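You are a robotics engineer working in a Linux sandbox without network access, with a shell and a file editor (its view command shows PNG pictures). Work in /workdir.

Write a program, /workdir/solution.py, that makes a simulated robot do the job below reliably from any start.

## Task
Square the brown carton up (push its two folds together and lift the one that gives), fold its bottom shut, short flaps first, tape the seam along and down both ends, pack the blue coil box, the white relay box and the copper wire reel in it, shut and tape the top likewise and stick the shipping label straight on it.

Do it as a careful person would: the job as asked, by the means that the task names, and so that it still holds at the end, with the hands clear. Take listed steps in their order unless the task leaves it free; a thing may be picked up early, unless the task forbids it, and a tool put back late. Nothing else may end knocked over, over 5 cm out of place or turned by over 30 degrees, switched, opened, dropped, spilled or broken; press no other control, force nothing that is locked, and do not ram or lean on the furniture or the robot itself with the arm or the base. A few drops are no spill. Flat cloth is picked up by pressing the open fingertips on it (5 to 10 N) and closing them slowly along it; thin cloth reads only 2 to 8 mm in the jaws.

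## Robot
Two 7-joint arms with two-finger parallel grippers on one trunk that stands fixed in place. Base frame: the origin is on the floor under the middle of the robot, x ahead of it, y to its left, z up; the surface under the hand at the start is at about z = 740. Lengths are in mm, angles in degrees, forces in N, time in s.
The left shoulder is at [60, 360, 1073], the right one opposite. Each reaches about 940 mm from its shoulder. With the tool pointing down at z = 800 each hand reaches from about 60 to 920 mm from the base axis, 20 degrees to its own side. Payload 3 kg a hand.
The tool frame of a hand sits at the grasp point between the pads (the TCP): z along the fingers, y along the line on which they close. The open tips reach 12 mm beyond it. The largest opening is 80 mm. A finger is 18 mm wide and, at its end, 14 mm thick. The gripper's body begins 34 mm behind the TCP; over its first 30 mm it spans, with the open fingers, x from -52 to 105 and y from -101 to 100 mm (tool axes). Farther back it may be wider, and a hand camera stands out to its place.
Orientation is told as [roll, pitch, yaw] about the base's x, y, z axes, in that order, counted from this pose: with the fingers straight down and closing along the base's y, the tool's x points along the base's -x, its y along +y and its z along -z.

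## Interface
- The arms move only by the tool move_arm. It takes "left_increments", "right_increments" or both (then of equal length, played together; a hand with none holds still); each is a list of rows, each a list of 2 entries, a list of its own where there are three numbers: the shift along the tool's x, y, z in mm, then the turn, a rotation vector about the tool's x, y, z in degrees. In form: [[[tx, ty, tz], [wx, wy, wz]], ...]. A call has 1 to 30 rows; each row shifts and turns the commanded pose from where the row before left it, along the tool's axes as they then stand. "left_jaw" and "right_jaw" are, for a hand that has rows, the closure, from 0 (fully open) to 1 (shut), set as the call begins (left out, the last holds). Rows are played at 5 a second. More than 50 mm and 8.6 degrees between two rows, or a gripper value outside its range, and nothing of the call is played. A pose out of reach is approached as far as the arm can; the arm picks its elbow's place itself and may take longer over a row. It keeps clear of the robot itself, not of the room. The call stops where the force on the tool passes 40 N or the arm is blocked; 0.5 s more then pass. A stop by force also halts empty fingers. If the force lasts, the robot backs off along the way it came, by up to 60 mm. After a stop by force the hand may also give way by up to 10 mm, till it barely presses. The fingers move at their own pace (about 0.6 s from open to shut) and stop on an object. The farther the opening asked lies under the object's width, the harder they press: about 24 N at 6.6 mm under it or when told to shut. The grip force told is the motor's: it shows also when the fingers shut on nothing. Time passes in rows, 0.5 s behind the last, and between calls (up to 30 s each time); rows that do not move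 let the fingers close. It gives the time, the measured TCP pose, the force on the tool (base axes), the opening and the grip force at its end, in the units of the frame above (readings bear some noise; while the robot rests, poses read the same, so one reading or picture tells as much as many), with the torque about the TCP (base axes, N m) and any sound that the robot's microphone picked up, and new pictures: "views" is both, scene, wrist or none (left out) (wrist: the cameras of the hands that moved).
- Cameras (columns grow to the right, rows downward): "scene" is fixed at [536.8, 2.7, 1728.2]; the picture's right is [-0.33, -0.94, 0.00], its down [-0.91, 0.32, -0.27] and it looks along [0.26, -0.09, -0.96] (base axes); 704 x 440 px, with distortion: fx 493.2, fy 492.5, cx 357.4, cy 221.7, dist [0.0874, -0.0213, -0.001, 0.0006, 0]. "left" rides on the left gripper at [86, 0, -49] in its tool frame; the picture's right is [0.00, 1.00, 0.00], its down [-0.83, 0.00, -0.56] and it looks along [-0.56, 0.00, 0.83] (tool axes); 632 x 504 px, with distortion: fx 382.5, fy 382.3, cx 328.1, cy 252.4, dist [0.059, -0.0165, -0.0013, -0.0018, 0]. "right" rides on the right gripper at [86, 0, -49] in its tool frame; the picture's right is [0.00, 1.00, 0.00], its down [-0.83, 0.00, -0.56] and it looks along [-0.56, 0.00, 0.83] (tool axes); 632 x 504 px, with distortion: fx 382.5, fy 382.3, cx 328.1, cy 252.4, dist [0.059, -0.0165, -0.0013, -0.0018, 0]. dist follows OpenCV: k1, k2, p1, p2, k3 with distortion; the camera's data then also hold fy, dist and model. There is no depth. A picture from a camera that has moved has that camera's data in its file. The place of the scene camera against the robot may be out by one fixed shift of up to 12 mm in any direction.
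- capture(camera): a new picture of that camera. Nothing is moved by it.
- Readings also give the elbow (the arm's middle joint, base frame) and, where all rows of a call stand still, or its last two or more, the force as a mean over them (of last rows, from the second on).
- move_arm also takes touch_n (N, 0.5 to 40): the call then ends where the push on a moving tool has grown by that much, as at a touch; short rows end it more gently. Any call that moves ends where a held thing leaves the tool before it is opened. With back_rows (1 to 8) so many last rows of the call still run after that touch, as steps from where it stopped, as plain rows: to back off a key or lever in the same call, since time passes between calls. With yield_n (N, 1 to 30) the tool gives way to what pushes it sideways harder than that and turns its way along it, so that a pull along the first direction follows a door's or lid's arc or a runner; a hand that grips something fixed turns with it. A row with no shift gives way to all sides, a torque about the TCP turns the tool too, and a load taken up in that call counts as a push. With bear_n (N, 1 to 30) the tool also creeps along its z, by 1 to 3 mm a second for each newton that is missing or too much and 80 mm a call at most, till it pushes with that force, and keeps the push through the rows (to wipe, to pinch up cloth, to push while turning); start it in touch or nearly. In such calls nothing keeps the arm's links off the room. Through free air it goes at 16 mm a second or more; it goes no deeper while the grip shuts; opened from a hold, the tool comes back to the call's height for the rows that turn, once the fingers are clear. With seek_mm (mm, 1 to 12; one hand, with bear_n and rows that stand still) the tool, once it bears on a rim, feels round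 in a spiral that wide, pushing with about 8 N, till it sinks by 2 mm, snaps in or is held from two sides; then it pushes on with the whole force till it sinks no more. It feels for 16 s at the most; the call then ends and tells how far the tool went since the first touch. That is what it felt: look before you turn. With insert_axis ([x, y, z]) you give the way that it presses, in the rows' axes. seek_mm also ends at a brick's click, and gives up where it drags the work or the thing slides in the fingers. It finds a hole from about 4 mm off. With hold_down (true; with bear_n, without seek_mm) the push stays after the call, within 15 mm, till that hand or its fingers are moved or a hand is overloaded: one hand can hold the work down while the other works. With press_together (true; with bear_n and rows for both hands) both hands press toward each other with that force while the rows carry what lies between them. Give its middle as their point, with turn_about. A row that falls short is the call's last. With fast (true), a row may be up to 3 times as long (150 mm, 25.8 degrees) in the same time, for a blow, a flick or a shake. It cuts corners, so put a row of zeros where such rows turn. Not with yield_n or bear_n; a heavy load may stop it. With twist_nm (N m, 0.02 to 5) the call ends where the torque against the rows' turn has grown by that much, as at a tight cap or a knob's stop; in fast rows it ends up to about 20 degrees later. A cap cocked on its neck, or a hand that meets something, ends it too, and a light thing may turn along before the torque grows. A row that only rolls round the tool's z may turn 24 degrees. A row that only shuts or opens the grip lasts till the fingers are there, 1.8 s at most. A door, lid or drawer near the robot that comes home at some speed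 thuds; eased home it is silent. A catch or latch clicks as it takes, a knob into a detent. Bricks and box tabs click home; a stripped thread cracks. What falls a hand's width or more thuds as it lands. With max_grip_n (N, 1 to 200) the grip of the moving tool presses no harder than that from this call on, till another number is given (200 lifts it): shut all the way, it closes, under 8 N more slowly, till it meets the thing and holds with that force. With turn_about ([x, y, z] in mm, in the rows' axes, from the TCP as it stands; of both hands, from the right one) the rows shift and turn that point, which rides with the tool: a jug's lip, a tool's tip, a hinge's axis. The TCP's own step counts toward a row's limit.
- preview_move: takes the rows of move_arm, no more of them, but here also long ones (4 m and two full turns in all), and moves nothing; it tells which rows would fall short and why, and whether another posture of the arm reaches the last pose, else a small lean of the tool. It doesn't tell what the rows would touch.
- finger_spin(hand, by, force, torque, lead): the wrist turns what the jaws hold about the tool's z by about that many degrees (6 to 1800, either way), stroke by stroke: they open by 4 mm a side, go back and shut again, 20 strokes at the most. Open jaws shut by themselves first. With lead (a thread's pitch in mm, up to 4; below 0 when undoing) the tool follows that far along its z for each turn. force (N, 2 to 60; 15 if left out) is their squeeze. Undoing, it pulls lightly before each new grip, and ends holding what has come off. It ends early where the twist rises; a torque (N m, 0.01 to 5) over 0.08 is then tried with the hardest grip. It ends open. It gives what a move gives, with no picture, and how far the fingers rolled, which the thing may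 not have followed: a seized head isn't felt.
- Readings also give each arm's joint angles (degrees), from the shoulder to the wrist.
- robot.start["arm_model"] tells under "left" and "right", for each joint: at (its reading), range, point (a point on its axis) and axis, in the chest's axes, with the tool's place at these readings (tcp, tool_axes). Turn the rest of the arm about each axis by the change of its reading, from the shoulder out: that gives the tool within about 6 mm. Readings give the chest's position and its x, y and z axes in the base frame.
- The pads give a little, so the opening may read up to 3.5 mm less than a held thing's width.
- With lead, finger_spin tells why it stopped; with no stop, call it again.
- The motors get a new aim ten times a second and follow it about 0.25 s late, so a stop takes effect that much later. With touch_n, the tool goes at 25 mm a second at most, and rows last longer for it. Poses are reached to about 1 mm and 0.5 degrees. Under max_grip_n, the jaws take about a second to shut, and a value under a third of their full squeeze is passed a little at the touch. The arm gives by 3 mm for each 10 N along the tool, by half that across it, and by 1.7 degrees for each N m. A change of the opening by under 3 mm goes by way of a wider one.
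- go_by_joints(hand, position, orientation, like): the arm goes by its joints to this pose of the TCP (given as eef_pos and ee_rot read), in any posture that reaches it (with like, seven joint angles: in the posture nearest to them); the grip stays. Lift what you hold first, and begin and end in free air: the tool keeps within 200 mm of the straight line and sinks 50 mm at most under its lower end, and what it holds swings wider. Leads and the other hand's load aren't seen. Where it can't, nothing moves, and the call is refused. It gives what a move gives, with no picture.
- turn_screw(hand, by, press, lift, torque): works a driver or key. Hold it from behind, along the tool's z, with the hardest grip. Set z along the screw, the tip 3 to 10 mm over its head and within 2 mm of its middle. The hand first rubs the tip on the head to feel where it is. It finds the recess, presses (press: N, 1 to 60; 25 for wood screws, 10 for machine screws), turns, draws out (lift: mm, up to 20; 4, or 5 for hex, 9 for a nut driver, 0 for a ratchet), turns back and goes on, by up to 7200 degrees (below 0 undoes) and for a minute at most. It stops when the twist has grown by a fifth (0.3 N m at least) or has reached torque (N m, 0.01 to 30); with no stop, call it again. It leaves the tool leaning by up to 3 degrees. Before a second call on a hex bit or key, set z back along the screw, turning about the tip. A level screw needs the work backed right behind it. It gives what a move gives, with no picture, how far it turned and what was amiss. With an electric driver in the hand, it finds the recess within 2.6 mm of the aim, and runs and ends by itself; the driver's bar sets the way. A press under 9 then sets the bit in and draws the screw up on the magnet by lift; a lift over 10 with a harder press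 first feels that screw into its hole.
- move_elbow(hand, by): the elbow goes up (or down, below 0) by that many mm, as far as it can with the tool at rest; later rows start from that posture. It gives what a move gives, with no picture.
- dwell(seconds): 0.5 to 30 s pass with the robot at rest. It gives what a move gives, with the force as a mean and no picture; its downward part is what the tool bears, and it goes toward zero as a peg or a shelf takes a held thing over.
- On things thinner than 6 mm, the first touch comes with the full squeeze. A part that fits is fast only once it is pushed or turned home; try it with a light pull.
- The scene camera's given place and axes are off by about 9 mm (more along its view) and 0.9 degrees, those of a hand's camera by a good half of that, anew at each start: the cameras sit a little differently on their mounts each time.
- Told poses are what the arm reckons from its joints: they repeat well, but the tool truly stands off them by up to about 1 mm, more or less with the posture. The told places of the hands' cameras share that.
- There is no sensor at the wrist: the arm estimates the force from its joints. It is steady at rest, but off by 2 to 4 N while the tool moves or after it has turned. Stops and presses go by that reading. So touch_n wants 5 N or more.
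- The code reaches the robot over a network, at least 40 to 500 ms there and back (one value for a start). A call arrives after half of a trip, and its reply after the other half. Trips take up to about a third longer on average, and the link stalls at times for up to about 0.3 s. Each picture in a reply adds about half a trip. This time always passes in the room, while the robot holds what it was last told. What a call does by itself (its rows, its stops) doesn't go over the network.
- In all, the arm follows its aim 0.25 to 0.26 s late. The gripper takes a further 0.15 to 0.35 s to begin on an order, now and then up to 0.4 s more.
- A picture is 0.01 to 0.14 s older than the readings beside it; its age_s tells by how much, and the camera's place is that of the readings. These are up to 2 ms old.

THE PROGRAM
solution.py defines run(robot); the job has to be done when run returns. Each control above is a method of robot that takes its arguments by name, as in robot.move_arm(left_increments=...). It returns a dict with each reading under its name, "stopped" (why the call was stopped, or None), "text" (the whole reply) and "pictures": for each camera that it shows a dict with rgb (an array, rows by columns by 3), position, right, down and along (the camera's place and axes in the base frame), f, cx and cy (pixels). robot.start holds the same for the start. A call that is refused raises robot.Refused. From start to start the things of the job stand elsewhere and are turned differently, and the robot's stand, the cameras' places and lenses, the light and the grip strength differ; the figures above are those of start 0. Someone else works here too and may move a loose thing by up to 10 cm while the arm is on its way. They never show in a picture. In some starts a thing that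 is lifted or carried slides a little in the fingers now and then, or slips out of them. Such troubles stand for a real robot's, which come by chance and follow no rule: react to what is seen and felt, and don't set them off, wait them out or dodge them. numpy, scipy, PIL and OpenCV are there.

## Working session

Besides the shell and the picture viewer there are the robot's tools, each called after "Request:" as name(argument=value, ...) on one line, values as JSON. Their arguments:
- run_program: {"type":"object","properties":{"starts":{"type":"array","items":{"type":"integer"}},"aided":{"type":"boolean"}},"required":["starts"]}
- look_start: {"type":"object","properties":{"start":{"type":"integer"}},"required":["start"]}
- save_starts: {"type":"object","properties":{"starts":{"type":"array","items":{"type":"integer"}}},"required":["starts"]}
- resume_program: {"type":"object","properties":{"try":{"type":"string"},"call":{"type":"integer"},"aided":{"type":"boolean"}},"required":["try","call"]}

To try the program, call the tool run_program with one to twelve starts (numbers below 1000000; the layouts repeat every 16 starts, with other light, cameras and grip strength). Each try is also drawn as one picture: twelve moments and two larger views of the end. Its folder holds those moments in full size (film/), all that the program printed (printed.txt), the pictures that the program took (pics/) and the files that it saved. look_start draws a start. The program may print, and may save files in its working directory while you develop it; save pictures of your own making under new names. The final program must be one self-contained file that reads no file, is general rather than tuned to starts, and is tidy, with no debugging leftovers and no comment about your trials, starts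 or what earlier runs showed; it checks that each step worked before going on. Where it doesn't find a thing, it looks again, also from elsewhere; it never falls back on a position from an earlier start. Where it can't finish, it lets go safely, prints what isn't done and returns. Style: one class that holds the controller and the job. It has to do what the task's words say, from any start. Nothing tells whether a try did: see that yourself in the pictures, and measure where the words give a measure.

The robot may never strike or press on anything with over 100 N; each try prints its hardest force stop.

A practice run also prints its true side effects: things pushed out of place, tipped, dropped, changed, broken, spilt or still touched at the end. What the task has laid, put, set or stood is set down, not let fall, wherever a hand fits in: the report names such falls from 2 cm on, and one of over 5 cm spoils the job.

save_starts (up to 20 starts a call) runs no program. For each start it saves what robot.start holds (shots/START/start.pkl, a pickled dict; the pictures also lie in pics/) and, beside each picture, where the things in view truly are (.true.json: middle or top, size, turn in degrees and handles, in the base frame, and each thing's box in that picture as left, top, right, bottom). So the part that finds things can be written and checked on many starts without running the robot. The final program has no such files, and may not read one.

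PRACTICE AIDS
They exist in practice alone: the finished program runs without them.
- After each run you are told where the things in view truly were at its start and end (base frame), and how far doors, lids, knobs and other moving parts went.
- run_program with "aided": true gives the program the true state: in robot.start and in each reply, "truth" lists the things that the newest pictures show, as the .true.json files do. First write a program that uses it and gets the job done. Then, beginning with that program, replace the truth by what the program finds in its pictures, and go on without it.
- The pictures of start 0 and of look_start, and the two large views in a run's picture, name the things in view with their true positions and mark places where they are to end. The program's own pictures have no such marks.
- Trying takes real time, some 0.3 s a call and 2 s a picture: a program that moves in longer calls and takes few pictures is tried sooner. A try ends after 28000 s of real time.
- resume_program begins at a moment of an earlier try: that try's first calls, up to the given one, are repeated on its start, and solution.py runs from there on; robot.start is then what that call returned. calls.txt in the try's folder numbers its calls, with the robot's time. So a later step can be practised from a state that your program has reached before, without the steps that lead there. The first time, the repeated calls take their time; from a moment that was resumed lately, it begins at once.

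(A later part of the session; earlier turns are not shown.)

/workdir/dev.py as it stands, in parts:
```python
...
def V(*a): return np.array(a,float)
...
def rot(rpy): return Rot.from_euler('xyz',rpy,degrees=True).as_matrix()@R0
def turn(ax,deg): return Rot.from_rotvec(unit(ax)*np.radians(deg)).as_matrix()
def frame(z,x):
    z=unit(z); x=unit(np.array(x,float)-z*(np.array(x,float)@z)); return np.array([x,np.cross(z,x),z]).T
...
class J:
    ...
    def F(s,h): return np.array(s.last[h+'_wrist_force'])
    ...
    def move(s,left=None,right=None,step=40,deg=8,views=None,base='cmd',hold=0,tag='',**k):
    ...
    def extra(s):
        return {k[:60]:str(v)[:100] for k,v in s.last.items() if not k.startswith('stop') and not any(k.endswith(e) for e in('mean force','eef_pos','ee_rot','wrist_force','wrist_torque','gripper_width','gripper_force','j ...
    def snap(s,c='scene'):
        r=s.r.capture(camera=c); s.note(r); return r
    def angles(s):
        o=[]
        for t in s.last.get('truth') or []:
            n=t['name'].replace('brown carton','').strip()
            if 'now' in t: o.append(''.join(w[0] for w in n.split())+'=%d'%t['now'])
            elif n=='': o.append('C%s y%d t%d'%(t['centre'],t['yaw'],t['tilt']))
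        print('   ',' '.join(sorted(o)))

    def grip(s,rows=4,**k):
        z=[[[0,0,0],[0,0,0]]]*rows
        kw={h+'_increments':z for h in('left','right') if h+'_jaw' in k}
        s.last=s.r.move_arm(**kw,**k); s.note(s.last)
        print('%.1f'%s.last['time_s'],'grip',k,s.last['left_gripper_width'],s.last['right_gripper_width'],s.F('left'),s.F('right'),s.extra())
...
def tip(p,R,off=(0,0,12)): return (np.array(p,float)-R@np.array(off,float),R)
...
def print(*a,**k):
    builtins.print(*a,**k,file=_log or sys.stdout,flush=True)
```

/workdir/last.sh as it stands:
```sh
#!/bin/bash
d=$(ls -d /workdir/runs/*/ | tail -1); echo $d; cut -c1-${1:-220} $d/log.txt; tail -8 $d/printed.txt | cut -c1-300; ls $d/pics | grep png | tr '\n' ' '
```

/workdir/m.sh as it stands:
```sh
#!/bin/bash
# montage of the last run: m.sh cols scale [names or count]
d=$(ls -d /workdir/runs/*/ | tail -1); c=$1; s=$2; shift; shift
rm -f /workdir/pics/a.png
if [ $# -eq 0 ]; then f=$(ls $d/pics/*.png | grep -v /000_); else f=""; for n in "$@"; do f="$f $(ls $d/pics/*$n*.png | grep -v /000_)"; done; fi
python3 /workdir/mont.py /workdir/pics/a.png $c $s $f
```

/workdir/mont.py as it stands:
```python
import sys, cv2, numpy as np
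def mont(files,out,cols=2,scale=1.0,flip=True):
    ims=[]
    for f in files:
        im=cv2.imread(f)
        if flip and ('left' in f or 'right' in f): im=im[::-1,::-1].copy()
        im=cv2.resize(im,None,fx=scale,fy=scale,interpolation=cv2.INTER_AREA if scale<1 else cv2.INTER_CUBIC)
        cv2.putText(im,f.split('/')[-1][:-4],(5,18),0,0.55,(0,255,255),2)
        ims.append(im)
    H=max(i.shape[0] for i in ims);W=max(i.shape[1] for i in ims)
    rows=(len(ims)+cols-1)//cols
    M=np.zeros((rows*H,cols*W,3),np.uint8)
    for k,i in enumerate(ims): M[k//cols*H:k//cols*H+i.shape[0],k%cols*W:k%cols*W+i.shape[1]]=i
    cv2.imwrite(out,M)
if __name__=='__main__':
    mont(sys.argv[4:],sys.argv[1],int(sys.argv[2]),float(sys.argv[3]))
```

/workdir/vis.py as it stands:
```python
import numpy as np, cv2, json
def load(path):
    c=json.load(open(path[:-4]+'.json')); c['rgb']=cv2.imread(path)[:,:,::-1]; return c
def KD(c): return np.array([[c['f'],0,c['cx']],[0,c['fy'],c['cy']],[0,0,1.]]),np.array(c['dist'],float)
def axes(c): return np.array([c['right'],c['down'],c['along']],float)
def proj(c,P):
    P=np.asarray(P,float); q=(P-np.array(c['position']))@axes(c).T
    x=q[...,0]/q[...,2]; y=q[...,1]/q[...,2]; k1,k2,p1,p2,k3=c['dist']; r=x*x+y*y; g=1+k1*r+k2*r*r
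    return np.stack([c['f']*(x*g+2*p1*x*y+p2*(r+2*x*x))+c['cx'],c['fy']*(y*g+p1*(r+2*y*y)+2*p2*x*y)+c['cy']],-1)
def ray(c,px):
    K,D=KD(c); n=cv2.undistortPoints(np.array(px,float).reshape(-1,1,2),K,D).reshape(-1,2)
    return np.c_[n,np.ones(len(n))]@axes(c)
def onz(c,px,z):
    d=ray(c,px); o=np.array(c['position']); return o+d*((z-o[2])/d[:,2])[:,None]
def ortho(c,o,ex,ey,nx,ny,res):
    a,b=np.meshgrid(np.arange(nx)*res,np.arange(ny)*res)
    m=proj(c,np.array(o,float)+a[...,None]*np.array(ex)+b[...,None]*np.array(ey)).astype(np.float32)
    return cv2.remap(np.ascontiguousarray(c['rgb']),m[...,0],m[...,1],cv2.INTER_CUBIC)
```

```bash
cd /workdir; for d in $(ls -d runs/* | tail -2); do echo $d; grep '>>' $d/log.txt | cut -c1-170; done
```

```text
runs/010_start0
>> open [764.0, -491.0, 769.0] 10.0 0 w 56.1 0.0 [0.68, -2.39, 1.5] [0.16, -0.08, -0.06] None 
>> grip [764.0, -491.0, 769.0] 10.0 0 w 21.9 23.7 [-0.49, -2.68, 2.32] [0.27, 0.15, -0.02] None 
>> 15 [764.0, -490.0, 784.0] 10.0 0 w 21.9 23.8 [-0.48, -1.34, -2.32] [-0.07, 0.25, -0.09] None 
>> 30 [764.0, -491.0, 799.0] 10.0 0 w 21.9 23.7 [1.61, -0.85, -2.92] [-0.28, 0.5, -0.03] None 
>> 150 [764.0, -491.0, 919.0] 10.0 0 w 21.9 24.4 [-0.19, -1.68, -2.87] [-0.1, 0.19, -0.12] None 
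>> 30 [764.0, -491.0, 799.0] 10.0 0 w 21.9 24.2 [1.22, -1.14, -4.2] [-0.32, 0.41, -0.12] None 
>> 0 [764.0, -491.0, 769.0] 10.0 0 w 21.9 24.0 [1.04, -2.69, -1.84] [0.15, 0.48, -0.1] None 
>> open [764.0, -491.0, 769.0] 10.0 0 w 56.1 0.0 [-0.57, -1.35, 0.9] [0.07, -0.12, -0.08] None 
>> grip [764.0, -491.0, 769.0] 10.0 0 w 21.9 24.4 [-1.29, -1.1, 1.03] [-0.1, 0.15, -0.16] None 
>> 15 [764.0, -491.0, 784.0] 10.0 0 w 21.9 24.3 [1.71, -1.91, -4.28] [-0.08, 0.35, -0.02] None 
>> 30 [763.0, -491.0, 799.0] 10.0 0 w 21.9 24.1 [-0.07, -1.32, -4.52] [-0.11, 0.24, -0.1] None 
>> 150 [763.0, -491.0, 918.0] 10.0 0 w 21.9 23.7 [0.0, -2.57, -3.84] [0.11, 0.33, -0.07] None 
>> 30 [764.0, -490.0, 799.0] 10.0 0 w 21.9 24.4 [-0.08, -0.79, -4.27] [-0.26, 0.27, -0.12] None 
>> 0 [764.0, -491.0, 769.0] 10.0 0 w 21.9 24.3 [-0.11, -3.09, -3.16] [0.07, 0.27, -0.06] None 
>> open [764.0, -491.0, 769.0] 10.0 0 w 56.1 0.0 [1.49, -1.88, 2.66] [0.01, 0.36, -0.11] None 
>> grip [764.0, -491.0, 769.0] 10.0 0 w 21.9 23.3 [1.09, -1.63, 2.74] [0.05, 0.44, -0.18] None 
>> 15 [764.0, -491.0, 784.0] 10.0 0 w 21.9 23.8 [1.29, -2.24, -4.42] [0.12, 0.53, -0.24] None 
>> 30 [764.0, -490.0, 799.0] 10.0 0 w 21.9 24.2 [0.31, -2.19, -4.4] [0.06, 0.41, -0.11] None 
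>> 150 [763.0, -491.0, 919.0] 10.0 0 w 21.9 23.9 [-0.32, -2.34, -3.43] [0.07, 0.31, 0.04] None 
>> 30 [764.0, -490.0, 798.0] 10.0 0 w 21.9 24.0 [0.5, -0.94, -3.9] [-0.21, 0.43, -0.07] None 
>> 0 [763.0, -491.0, 769.0] 10.0 0 w 21.9 24.3 [-0.16, -2.57, -4.81] [-0.06, 0.23, -0.11] None 
>> open [764.0, -491.0, 769.0] 10.0 0 w 56.1 0.1 [0.01, -2.36, 0.6] [0.05, -0.03, -0.15] None 
>> grip [764.0, -491.0, 769.0] 10.0 0 w 21.9 24.3 [-0.88, -2.78, 1.05] [0.31, -0.18, -0.21] None 
>> 15 [765.0, -490.0, 769.0] 10.0 0 w 21.9 24.2 [-0.35, -2.1, 1.63] [0.06, -0.11, -0.18] None 
>> 30 [764.0, -491.0, 782.0] 10.0 0 w 21.9 23.6 [0.0, -2.66, -4.59] [-0.01, 0.38, -0.12] None 
>> 150 [764.0, -491.0, 902.0] 10.0 0 w 21.9 23.9 [-0.24, -0.92, -1.93] [-0.08, 0.3, -0.04] None 
>> 30 [764.0, -490.0, 781.0] 10.0 0 w 21.9 23.7 [0.11, -2.12, -2.52] [-0.07, 0.26, -0.06] None 
>> 0 [768.0, -491.0, 769.0] 10.0 0 w 21.9 24.5 [-5.65, -2.57, 25.9] [0.27, 0.45, -0.02] None 
runs/010_start11
>> open [796.0, -449.0, 769.0] 12.0 0 w 55.9 0.1 [-0.79, 1.52, 1.14] [-0.09, -0.1, 0.11] None 
>> grip [796.0, -449.0, 769.0] 12.0 0 w 22.1 25.0 [-0.56, 1.67, 2.25] [-0.03, 0.28, -0.05] None 
>> 15 [796.0, -449.0, 785.0] 12.0 0 w 22.1 25.0 [-1.13, 0.7, -4.65] [-0.12, 0.24, -0.02] None 
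>> 30 [796.0, -449.0, 799.0] 12.0 0 w 22.1 24.9 [-0.57, -0.21, -4.58] [-0.08, 0.12, 0.01] None 
>> 150 [796.0, -449.0, 919.0] 12.0 0 w 22.1 25.2 [-1.28, 0.71, -3.84] [-0.12, 0.11, -0.05] None 
>> 30 [796.0, -449.0, 799.0] 12.0 0 w 22.1 25.5 [-0.79, 0.7, -4.22] [-0.21, 0.26, -0.03] None 
>> 0 [796.0, -449.0, 769.0] 12.0 0 w 22.1 24.8 [-0.38, 0.62, -3.5] [-0.09, 0.17, 0.11] None 
>> open [797.0, -449.0, 769.0] 12.0 0 w 55.9 0.1 [-0.81, 0.77, 0.93] [-0.03, 0.01, -0.05] None 
>> grip [797.0, -449.0, 769.0] 12.0 0 w 22.1 25.0 [-0.66, 0.89, 1.37] [-0.08, 0.14, -0.02] None 
>> 15 [797.0, -449.0, 783.0] 12.0 0 w 22.1 25.1 [-0.72, 1.08, -3.86] [-0.17, 0.23, -0.12] None 
>> 30 [797.0, -449.0, 799.0] 12.0 0 w 22.1 24.8 [-1.19, 0.71, -4.59] [-0.26, 0.13, -0.07] None 
>> 150 [797.0, -449.0, 919.0] 12.0 0 w 22.1 25.0 [-0.86, 1.21, -3.6] [-0.12, 0.2, -0.14] None 
>> 30 [797.0, -449.0, 799.0] 12.0 0 w 22.1 25.4 [-0.89, -0.62, -3.92] [0.07, 0.02, -0.06] None 
>> 0 [797.0, -449.0, 769.0] 12.0 0 w 21.9 25.0 [-0.16, 0.29, -3.29] [-0.15, 0.3, 0.01] None 
>> open [797.0, -450.0, 769.0] 12.0 0 w 55.9 0.1 [-1.38, 0.67, -0.39] [0.0, -0.01, 0.05] None 
>> grip [798.0, -451.0, 769.0] 12.0 0 w 22.1 24.7 [-1.62, 0.71, -0.08] [0.06, 0.21, 0.09] None 
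>> 15 [797.0, -451.0, 783.0] 12.0 0 w 22.1 25.1 [-1.0, -0.55, -4.29] [-0.03, 0.01, -0.09] None 
>> 30 [797.0, -450.0, 798.0] 12.0 0 w 22.1 24.9 [-1.16, 0.08, -4.31] [-0.09, 0.14, -0.05] None 
>> 150 [797.0, -450.0, 918.0] 12.0 0 w 22.1 25.1 [-1.19, 0.05, -4.53] [-0.01, 0.21, -0.04] None 
>> 30 [798.0, -450.0, 798.0] 12.0 0 w 22.1 24.8 [-0.34, -0.17, -3.63] [0.0, 0.21, -0.02] None 
>> 0 [798.0, -450.0, 769.0] 12.0 0 w 22.1 25.3 [-1.75, 0.18, -1.21] [-0.04, 0.0, 0.06] None 
>> open [798.0, -450.0, 769.0] 12.0 0 w 55.9 0.1 [0.03, 0.61, 0.23] [0.02, -0.05, 0.0] None 
>> grip [798.0, -450.0, 769.0] 12.0 0 w 22.1 24.9 [-0.56, 0.35, 1.13] [-0.1, -0.47, 0.08] None 
>> 15 [797.0, -450.0, 783.0] 12.0 0 w 22.1 25.0 [-0.6, 0.03, -4.21] [-0.11, 0.18, -0.01] None 
>> 30 [798.0, -450.0, 798.0] 12.0 0 w 22.1 24.9 [-0.92, 0.0, -4.67] [0.03, 0.04, 0.09] None 
>> 150 [798.0, -450.0, 918.0] 12.0 0 w 21.9 24.7 [-2.16, 0.35, -3.99] [-0.07, 0.15, -0.07] None 
>> 30 [798.0, -450.0, 798.0] 12.0 0 w 21.9 25.2 [-1.13, 0.34, -3.95] [-0.05, 0.34, -0.11] None 
>> 0 [798.0, -450.0, 769.0] 12.0 0 w 22.1 25.2 [-1.96, 0.65, -3.31] [0.01, -0.02, 0.07] None 
```

```bash
cd /workdir
cat > solution.py <<'E'
import sys; sys.path.insert(0,'/workdir')
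from dev import *
from dev import print
def run(robot):
    j=J(robot)
    O=V(669,-51,740); a=np.radians(13)
    u=V(np.cos(a),np.sin(a),0); w=np.cross(Z,u)
    def st(n):
        g=[t for t in j.last['truth'] if 'gun' in t['name']]
        g=g[0] if g else dict(centre=0,yaw=0,tilt=0)
        print('>>',n,g['centre'],g['yaw'],g['tilt'],'w',j.last['right_gripper_width'],j.last.get('right_mean force'),j.last['right_wrist_torque'],j.F('left'),j.last['stopped'],j.extra())
    def gun(roller,g):
        g=np.radians(g); f=u*np.cos(g)-Z*np.sin(g); n=u*np.sin(g)+Z*np.cos(g)
        return roller-f*178+n*36,frame(w,-f)
    r0=O-w*150+u*80+Z*24.3
    j.move(right=gun(r0+Z*60,70),step=25,deg=6,left=None,hold=3); st('air')
    RL=frame(turn(u,-25)@-Z,w)
    j.move(left=[tip(O+w*0+Z*100,RL),tip(O+w*0+Z*25,RL)],left_jaw=0.1)
    j.move(left=tip(O+w*0+Z*0,RL),touch_n=6,step=3)
    j.move(left=(j.cmd['left'][0]-Z*7,j.cmd['left'][1]),views='both',hold=3); j.snap('right')
    j.move(right=gun(r0+Z*8,70),step=15,hold=3); st(8)
    for dz in (4,0,-3,-6):
        j.move(right=gun(r0+Z*dz,70),step=15,hold=3); st(dz)
    for du in (10,20,40,80,120):
        j.move(right=gun(r0-Z*6-u*du,70),step=8,hold=3); st(du)
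    j.snap('left'); j.snap('scene')
E
```

```text
(no output)
```

Request:
resume_program(try="010_start11", call=6, aided=true)

```text
start 11: the program ran to its end; ended at 43 s after 17 calls; force stops 0; side effects: sp carton left is still touched; sp carton left bottom is still touched; sp carton left top is still touched; sp gun is still touched; picture: runs/011_start11/film.png
truly, at the start (base frame, mm): brown carton middle [669.0, -51.0, 742.0], turned -77.0 degrees; blue coil box middle [650.0, 156.0, 758.0], turned 42.0 degrees; brown carton inside top [626.0, -61.0, 818.0], turned -77.0 degrees; white relay box middle [591.0, 306.0, 757.0], turned -117.0 degrees; copper wire reel middle [674.0, 356.0, 760.0], turned 20.0 degrees; shipping label middle [852.0, 178.0, 815.0], turned -92.0 degrees; brown carton left bottom flap middle [578.0, -36.0, 748.0], turned to 0.0 degrees (shut 90.0, open 0.0); brown carton front bottom flap middle [583.0, -71.0, 742.0], turned to 0.0 degrees (shut 90.0, open 0.0); brown carton back bottom flap middle [617.0, -217.0, 751.0], turned to 0.0 degrees (shut 90.0, open 0.0); brown carton left wall middle [661.0, -16.0, 748.0], turned to 2.0 degrees (shut 90.0, open 0.0); brown carton back wall middle [704.0, -196.0, 751.0], turned to 178.0 degrees (shut 90.0, open 0.0); masking tape middle [790.0, 405.0, 752.0], turned -90.0 degrees; brown carton left top flap middle [743.0, 3.0, 748.0], turned to 0.0 degrees (shut 90.0, open 0.0); brown carton front top flap middle [755.0, -30.0, 742.0], turned to 0.0 degrees (shut 90.0, open 0.0); brown carton back top flap middle [790.0, -176.0, 751.0], turned to 0.0 degrees (shut 90.0, open 0.0); label feeder middle [885.0, 176.0, 777.0], turned -92.0 degrees
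truly, at the end (base frame, mm): blue coil box middle [650.0, 156.0, 758.0], turned 42.0 degrees; brown carton inside top [626.0, -61.0, 818.0], turned -77.0 degrees; white relay box middle [591.0, 306.0, 757.0], turned -117.0 degrees; copper wire reel middle [674.0, 356.0, 760.0], turned 20.0 degrees; shipping label middle [852.0, 178.0, 815.0], turned -92.0 degrees; brown carton left wall middle [661.0, -17.0, 748.0], turned to 2.0 degrees (shut 90.0, open 0.0); red tape gun middle [667.0, -206.0, 914.0], turned 14.0 degrees; brown carton left top flap middle [744.0, 3.0, 748.0], turned to 0.0 degrees (shut 90.0, open 0.0); brown carton front top flap middle [756.0, -30.0, 742.0], turned to 0.1 degrees (shut 90.0, open 0.0); brown carton left bottom flap middle [579.0, -36.0, 748.0], turned to 0.0 degrees (shut 90.0, open 0.0); brown carton front bottom flap middle [583.0, -71.0, 742.0], turned to 0.1 degrees (shut 90.0, open 0.0); brown carton back wall middle [704.0, -197.0, 751.0], turned to 178.0 degrees (shut 90.0, open 0.0); brown carton back top flap middle [791.0, -176.0, 750.0], turned to 0.4 degrees (shut 90.0, open 0.0); brown carton back bottom flap middle [618.0, -217.0, 751.0], turned to 0.0 degrees (shut 90.0, open 0.0); label feeder middle [885.0, 176.0, 777.0], turned -92.0 degrees
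truly, parts that move: brown carton left bottom flap turns from 90 (shut) to 0 (open) degrees: 0 at the start, 0 to 0 on the way, 0 at the end; brown carton front bottom flap turns from 90 (shut) to 0 (open) degrees: 0 at the start, 0 to 0.1 on the way, 0.1 at the end; brown carton back bottom flap turns from 90 (shut) to 0 (open) degrees: 0 at the start, 0 to 0 on the way, 0 at the end; brown carton left wall turns from 90 (shut) to 0 (open) degrees: 2 at the start, 2 to 2 on the way, 2 at the end; brown carton back wall turns from 90 (shut) to 0 (open) degrees: 178 at the start, 178 to 178 on the way, 178 at the end; brown carton left top flap turns from 90 (shut) to 0 (open) degrees: 0 at the start, 0 to 0 on the way, 0 at the end; brown carton front top flap turns from 90 (shut) to 0 (open) degrees: 0 at the start, 0 to 0.1 on the way, 0.1 at the end; brown carton back top flap turns from 90 (shut) to 0 (open) degrees: 0 at the start, 0 to 0.5 on the way, 0.4 at the end
```

```bash
cd /workdir; ./last.sh 200 | grep -v ' r at'; ./m.sh 2 0.9 left scene
```

```text
/workdir/runs/011_start11/
>> air [781.0, -179.0, 976.0] 14.0 90 w 21.9 [-0.92, 0.51, -4.27] [0.01, -0.09, -0.32] [-0.9  1.2 -0.8] None 
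22.1  l at [667.9 -45.8 776.1] err [0.  0.3 0.2] 0.3 F [ 1.4 -1.7  0. ] w 72.0  
23.8  l at [668.1 -46.2 766.1] err [ 0.2 -0.1 15.2] 0.1 F [-0.8  1.5  0.4] w 72.0 stopped in row 6 (left hand): the force on the tool changed by as much as was asked; the commanded pose now li 
25.2  l at [668.5 -46.3 765.7] err [ 0.4 -0.1  6.6] 0.2 F [-4.3  1.6 12. ] w 71.5  
>> 8 [781.0, -179.0, 924.0] 14.0 90 w 21.9 [-1.0, 1.08, -3.24] [-0.13, -0.09, -0.19] [-4.   2.4 12.3] None 
>> 4 [781.0, -179.0, 920.0] 14.0 90 w 21.9 [-0.85, 0.82, -3.45] [-0.05, -0.13, -0.27] [-3.8  2.4 12.2] None 
>> 0 [781.0, -179.0, 917.0] 14.0 90 w 21.9 [-1.34, 0.06, -2.56] [-0.19, -0.08, -0.26] [-3.8  2.6 12. ] None 
>> -3 [781.0, -178.0, 914.0] 14.0 90 w 21.9 [-1.16, -0.28, 2.28] [-0.12, -0.31, -0.33] [-2.9  2.1 11.4] None 
>> -6 [782.0, -178.0, 914.0] 14.0 90 w 21.9 [-1.95, -0.24, 7.85] [-0.27, -0.26, -0.33] [-3.5  2.1 10.5] None 
>> 10 [773.0, -181.0, 914.0] 14.0 90 w 22.1 [-0.04, 1.54, 6.15] [0.29, -0.57, -0.29] [-3.3  1.9 10.8] None 
>> 20 [763.0, -183.0, 914.0] 14.0 90 w 22.1 [0.99, 2.11, 7.47] [-0.01, -0.73, -0.19] [-2.8  2.4 11.3] None 
>> 40 [744.0, -188.0, 915.0] 13.0 90 w 22.1 [-0.07, 1.72, 6.92] [0.05, -0.57, -0.3] [-2.   2.1 11.8] None 
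>> 80 [705.0, -196.0, 914.0] 14.0 90 w 22.1 [-0.13, 0.66, 8.82] [0.2, -0.71, -0.22] [-1.5  2.  11.8] None 
>> 120 [667.0, -206.0, 914.0] 14.0 90 w 22.1 [1.2, 0.25, 11.15] [0.01, -0.92, -0.24] [-1.5  1.7 11.6] None 
015_left.png 015_scene.png 016_right.png 030_left.png 031_scene.png 
```

View /workdir/pics/a.png

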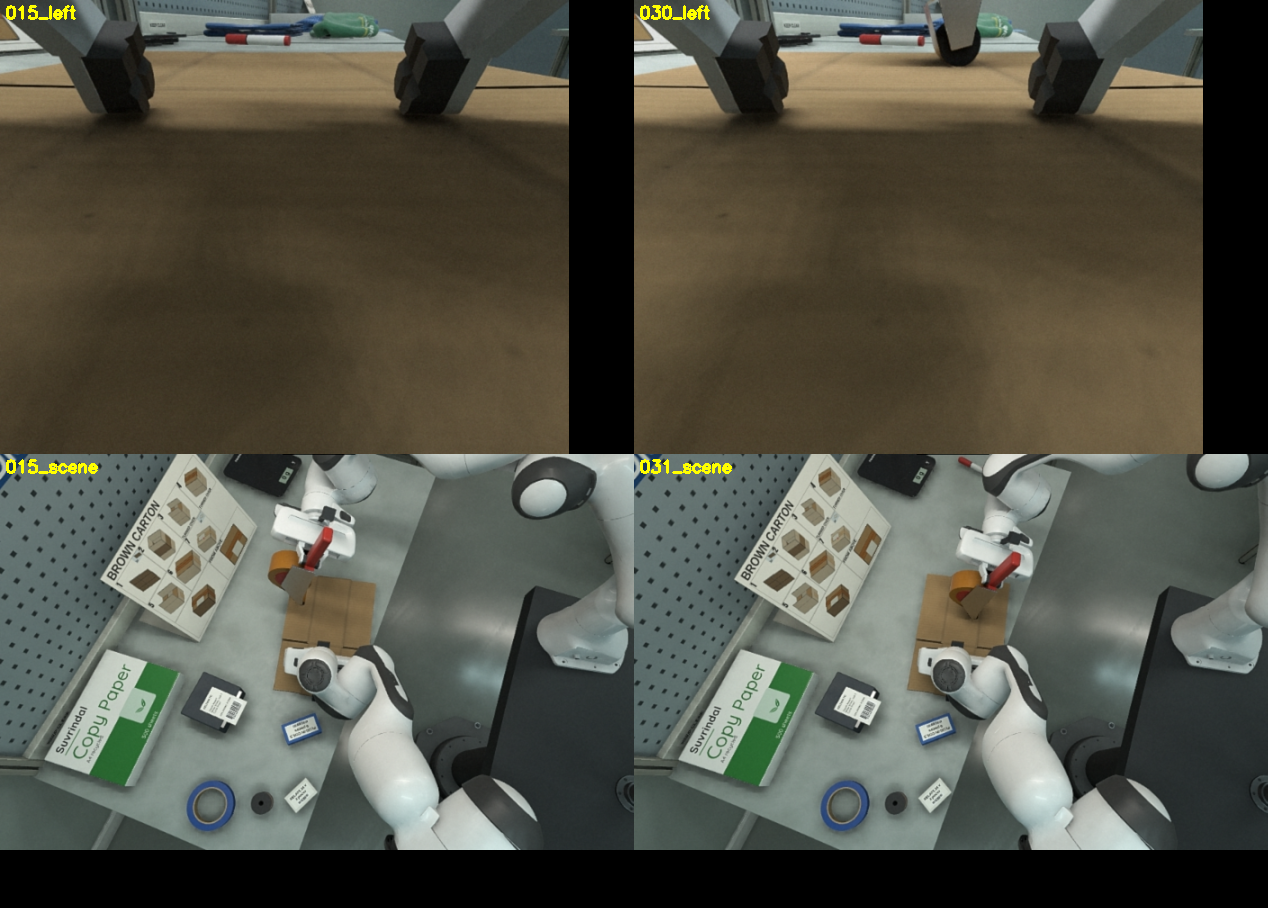

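```bash
cd /workdir; python3 - <<'E'
import cv2,numpy as np
P='runs/011_start11/pics/'
a=cv2.imread(P+'030_left.png')[::-1,::-1][0:110,220:420]; b=cv2.imread(P+'031_scene.png')[100:210,290:430]
cv2.imwrite('pics/a.png',np.hstack([cv2.resize(x,None,fx=4,fy=4,interpolation=cv2.INTER_CUBIC) for x in (a,b)]))
E
```

```text
(no output)
```

View /workdir/pics/a.png

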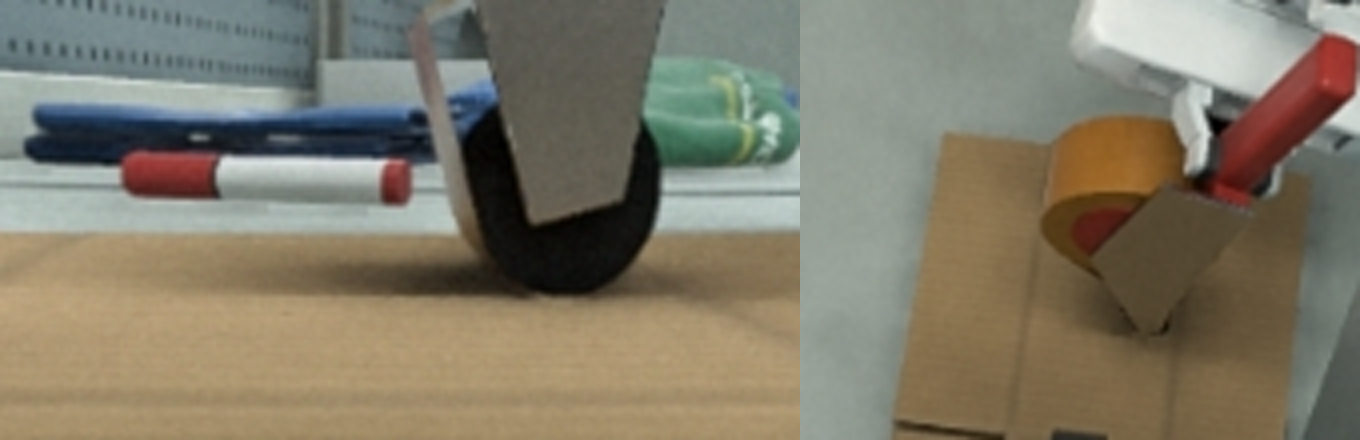

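```bash
cd /workdir
python3 - <<'E'
import json
for s in range(16):
    th={}
    for c in ['scene','left','right']:
        for t in json.load(open(f'shots/{s}/pics/000_{c}.true.json'))['things']: th[t['name']]=t
    print(s,[(n[:7],t['centre'][:2],t['yaw']) for n,t in th.items() if n in('masking tape','label feeder')])
from vis import *
c=load('runs/002_start0/pics/009_right.png'); 
E
cat > solution.py <<'E'
import sys; sys.path.insert(0,'/workdir')
from dev import *
from dev import print
def run(robot):
    j=J(robot)
    b=j.truth['blue coil box']; P=V(*b['centre']); Rb=rot([0,0,(b['yaw']+90+40)%180-90-40])
    j.move(left=[(P+Z*100,Rb),(P+Z*3,Rb)],left_jaw=0,right=(V(600,-450,1000),rot([0,0,0])))
    j.grip(left_jaw=1); T=V(620,150,762); D=rot([0,0,0])
    j.move(left=[(P+Z*80,Rb),(T+Z*80,D),(T,D)],step=30); j.grip(left_jaw=0); j.move(left=(T+Z*120,D),views='scene')
    c=j.truth['brown carton']; O=V(*c['centre'][:2],740); a=np.radians(c['yaw']+90)
    u=V(np.cos(a),np.sin(a),0); w=np.cross(Z,u)
    def RL(t): return frame(turn(u,-t)@-Z,w)
    def RR(t): return frame(turn(u,t)@-Z,w)
    K=(-9,0,12); KR=(9,0,12)
    L=O+w*110; C=O-w*260; B=O-w*110+Z*3.5
    def arc(t,pre=0): t=np.radians(t); return B-w*(150*np.cos(t)+3.5*np.sin(t)-pre)+Z*(150*np.sin(t)-8)
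    def rep(n): print('>>',n,j.F('left'),j.F('right'),j.last['stopped'],j.extra()); j.angles()
    j.move(left=[tip(L+w*12+Z*120,RL(0),K),tip(L+w*10+Z*1.5,RL(0),K)],right=[tip(C-w*12+Z*120,RR(0),KR),tip(C-w*10+Z*1.5,RR(0),KR)],left_jaw=.3,right_jaw=.3); rep('down')
    j.move(left=tip(L-w*12+Z*1.5,RL(0),K),right=tip(C+w*12+Z*1.5,RR(0),KR),step=5,hold=2); rep('push')
    j.move(right=tip(C+w*12+Z*26,RR(0),KR),step=6,hold=2); rep('lift')
    j.move(left=tip(L-w*4+Z*1.5,RL(0),K),right=tip(arc(20,6),RR(0),KR),step=6,hold=2); rep(20)
    j.move(right=[tip(arc(t,4),RR(0),KR) for t in (25,30,35,40,45)],step=10,hold=2); rep(45)
    j.move(left=tip(L-w*2+Z*8,RL(22),K),step=10,hold=2); rep('tilt')
    for t in (60,75,85):
        j.move(right=[tip(arc(x,2),RR(0),KR) for x in (t-10,t-5,t)],step=10,hold=2); rep(t)
    j.snap()
E
```

```text
0 []
1 [('label f', [855.0, 165.0], -109.0), ('masking', [790.0, 355.0], -90.0)]
2 [('masking', [790.0, 255.0], -90.0), ('label f', [881.0, 25.0], -101.0)]
3 [('masking', [790.0, 305.0], -90.0), ('label f', [876.0, 85.0], -90.0)]
4 [('masking', [790.0, 255.0], -90.0)]
5 [('masking', [790.0, 255.0], -90.0)]
6 [('label f', [812.0, 8.0], -92.0), ('masking', [790.0, 305.0], -90.0)]
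7 [('masking', [790.0, 355.0], -90.0), ('label f', [876.0, 135.0], -90.0)]
8 [('label f', [877.0, 150.0], -83.0), ('masking', [790.0, 355.0], -90.0)]
9 [('masking', [790.0, 355.0], -90.0), ('label f', [894.0, 129.0], -114.0)]
10 [('masking', [790.0, 405.0], -90.0)]
11 [('masking', [790.0, 405.0], -90.0), ('label f', [885.0, 176.0], -92.0)]
12 []
13 [('label f', [809.0, 110.0], -72.0), ('masking', [840.0, 305.0], -90.0)]
14 []
15 [('label f', [855.0, 90.0], -58.0)]
```

Request:
run_program(starts=[9], aided=true)

```text
start 9: the program ran to its end; ended at 37 s after 15 calls; force stops 0; side effects: sp carton right is still touched; sp carton left is still touched; picture: runs/012_start9/film.png
truly, at the start (base frame, mm): brown carton middle [694.0, -136.0, 742.0], turned -81.0 degrees; blue coil box middle [724.0, 60.0, 758.0], turned -120.0 degrees; brown carton inside top [650.0, -143.0, 818.0], turned -81.0 degrees; white relay box middle [668.0, 259.0, 757.0], turned 141.0 degrees; copper wire reel middle [762.0, 212.0, 760.0], turned -32.0 degrees; shipping label middle [864.0, 142.0, 815.0], turned -114.0 degrees; brown carton left bottom flap middle [604.0, -115.0, 748.0], turned to 0.0 degrees (shut 90.0, open 0.0); brown carton front bottom flap middle [606.0, -150.0, 742.0], turned to 0.0 degrees (shut 90.0, open 0.0); brown carton back bottom flap middle [629.0, -298.0, 751.0], turned to 0.0 degrees (shut 90.0, open 0.0); brown carton left wall middle [688.0, -101.0, 748.0], turned to 2.0 degrees (shut 90.0, open 0.0); masking tape middle [790.0, 355.0, 752.0], turned -90.0 degrees; brown carton back wall middle [717.0, -284.0, 751.0], turned to 178.0 degrees (shut 90.0, open 0.0); label feeder middle [894.0, 129.0, 777.0], turned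 -114.0 degrees; brown carton left top flap middle [772.0, -88.0, 748.0], turned to 0.0 degrees (shut 90.0, open 0.0); brown carton front top flap middle [781.0, -122.0, 742.0], turned to 0.0 degrees (shut 90.0, open 0.0); brown carton back top flap middle [805.0, -270.0, 751.0], turned to 0.0 degrees (shut 90.0, open 0.0)
truly, at the end (base frame, mm): brown carton middle [699.0, -172.0, 747.0], turned -81.0 degrees; blue coil box middle [621.0, 150.0, 758.0], turned 0.0 degrees; white relay box middle [668.0, 259.0, 757.0], turned 141.0 degrees; copper wire reel middle [762.0, 212.0, 760.0], turned -32.0 degrees; shipping label middle [864.0, 142.0, 815.0], turned -114.0 degrees; brown carton left wall middle [679.0, -48.0, 820.0], turned to 99.4 degrees (shut 90.0, open 0.0); brown carton left top flap middle [763.0, -35.0, 820.0], turned to 0.0 degrees (shut 90.0, open 0.0); brown carton right top flap middle [798.0, -256.0, 824.0], turned to -0.0 degrees (shut 90.0, open 0.0); brown carton left bottom flap middle [595.0, -62.0, 820.0], turned to 0.0 degrees (shut 90.0, open 0.0); brown carton back wall middle [694.0, -145.0, 898.0], turned to 80.7 degrees (shut 90.0, open 0.0); brown carton back top flap middle [782.0, -131.0, 898.0], turned to 0.0 degrees (shut 90.0, open 0.0); brown carton back bottom flap middle [607.0, -159.0, 898.0], turned to 0.0 degrees (shut 90.0, open 0.0); brown carton front top flap middle [786.0, -158.0, 747.0], turned to 0.0 degrees (shut 90.0, open 0.0); brown carton front bottom flap middle [611.0, -186.0, 747.0], turned to 0.1 degrees (shut 90.0, open 0.0); label feeder middle [894.0, 129.0, 777.0], turned -114.0 degrees; red tape gun middle [758.0, -507.0, 769.0], turned -8.0 degrees
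truly, parts that move: brown carton left bottom flap turns from 90 (shut) to 0 (open) degrees: 0 at the start, 0 to 0 on the way, 0 at the end; brown carton front bottom flap turns from 90 (shut) to 0 (open) degrees: 0 at the start, 0 to 0.1 on the way, 0.1 at the end; brown carton back bottom flap turns from 90 (shut) to 0 (open) degrees: 0 at the start, 0 to 0 on the way, 0 at the end; brown carton left wall turns from 90 (shut) to 0 (open) degrees: 2 at the start, 2 to 99.4 on the way, 99.4 at the end; brown carton back wall turns from 90 (shut) to 0 (open) degrees: 178 at the start, 80.7 to 178 on the way, 80.7 at the end; brown carton left top flap turns from 90 (shut) to 0 (open) degrees: 0 at the start, 0 to 0 on the way, 0 at the end; brown carton front top flap turns from 90 (shut) to 0 (open) degrees: 0 at the start, 0 to 0 on the way, 0 at the end; brown carton back top flap turns from 90 (shut) to 0 (open) degrees: 0 at the start, 0 to 0 on the way, 0 at the end
```

```bash
cd /workdir; ./last.sh 170 | grep -v '^[0-9.]*  [lr] at.*w [0-9.]* *$' | sed 's/ [a-z][tb]f=0//g'
```

```text
/workdir/runs/012_start9/
7.0 grip {'left_jaw': 1} 51.1 79.9 [-1.9 -2.  -0.5] [-1.2 -0.4  1. ] 
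13.6 grip {'left_jaw': 0} 79.9 79.9 [ 2.9  1.2 -2.1] [-1.3  0.3  1. ] 
>> down [-2.1 -1.5 -1.1] [-3.5  0.  -0.5] None 
    C[694.0, -136.0, 742.0] y-81 t0 bw=178 lw=2
>> push [-8.4 23.   6. ] [  1.2 -23.9  -0.9] None 
    C[695.0, -137.0, 742.0] y-81 t0 bw=177 lw=2
>> lift [-6.7 21.7  5.2] [  0.9 -18.3  -1.2] None 
    C[695.0, -137.0, 742.0] y-81 t0 bw=167 lw=12
>> 20 [-4.4 10.2  2.2] [ -0.2 -12.1   0.1] None 
    C[694.0, -135.0, 742.0] y-81 t0 bw=159 lw=20
>> 45 [-4.4  9.5  1.5] [-1.8 -8.8  2.4] None 
    C[694.0, -136.0, 742.0] y-81 t0 bw=134 lw=45
>> tilt [-2.3  6.2 -1.5] [-2.8 -8.5  3.5] None 
    C[694.0, -136.0, 744.0] y-81 t1 bw=133 lw=46
>> 60 [-1.4  1.7 -2.8] [-2.5 -4.5  0.6] None 
    C[693.0, -138.0, 744.0] y-81 t1 bw=117 lw=63
>> 75 [-2.8  2.3 -1.5] [-2.4 -6.1  2.2] None 
    C[695.0, -144.0, 743.0] y-81 t1 bw=100 lw=79
>> 85 [-1.8  2.  -5.5] [-2.5 -4.5 -1. ] None 
    C[699.0, -172.0, 747.0] y-81 t1 bw=80 lw=99
000_left.png 000_right.png 000_scene.png 007_scene.png 020_scene.png 
```

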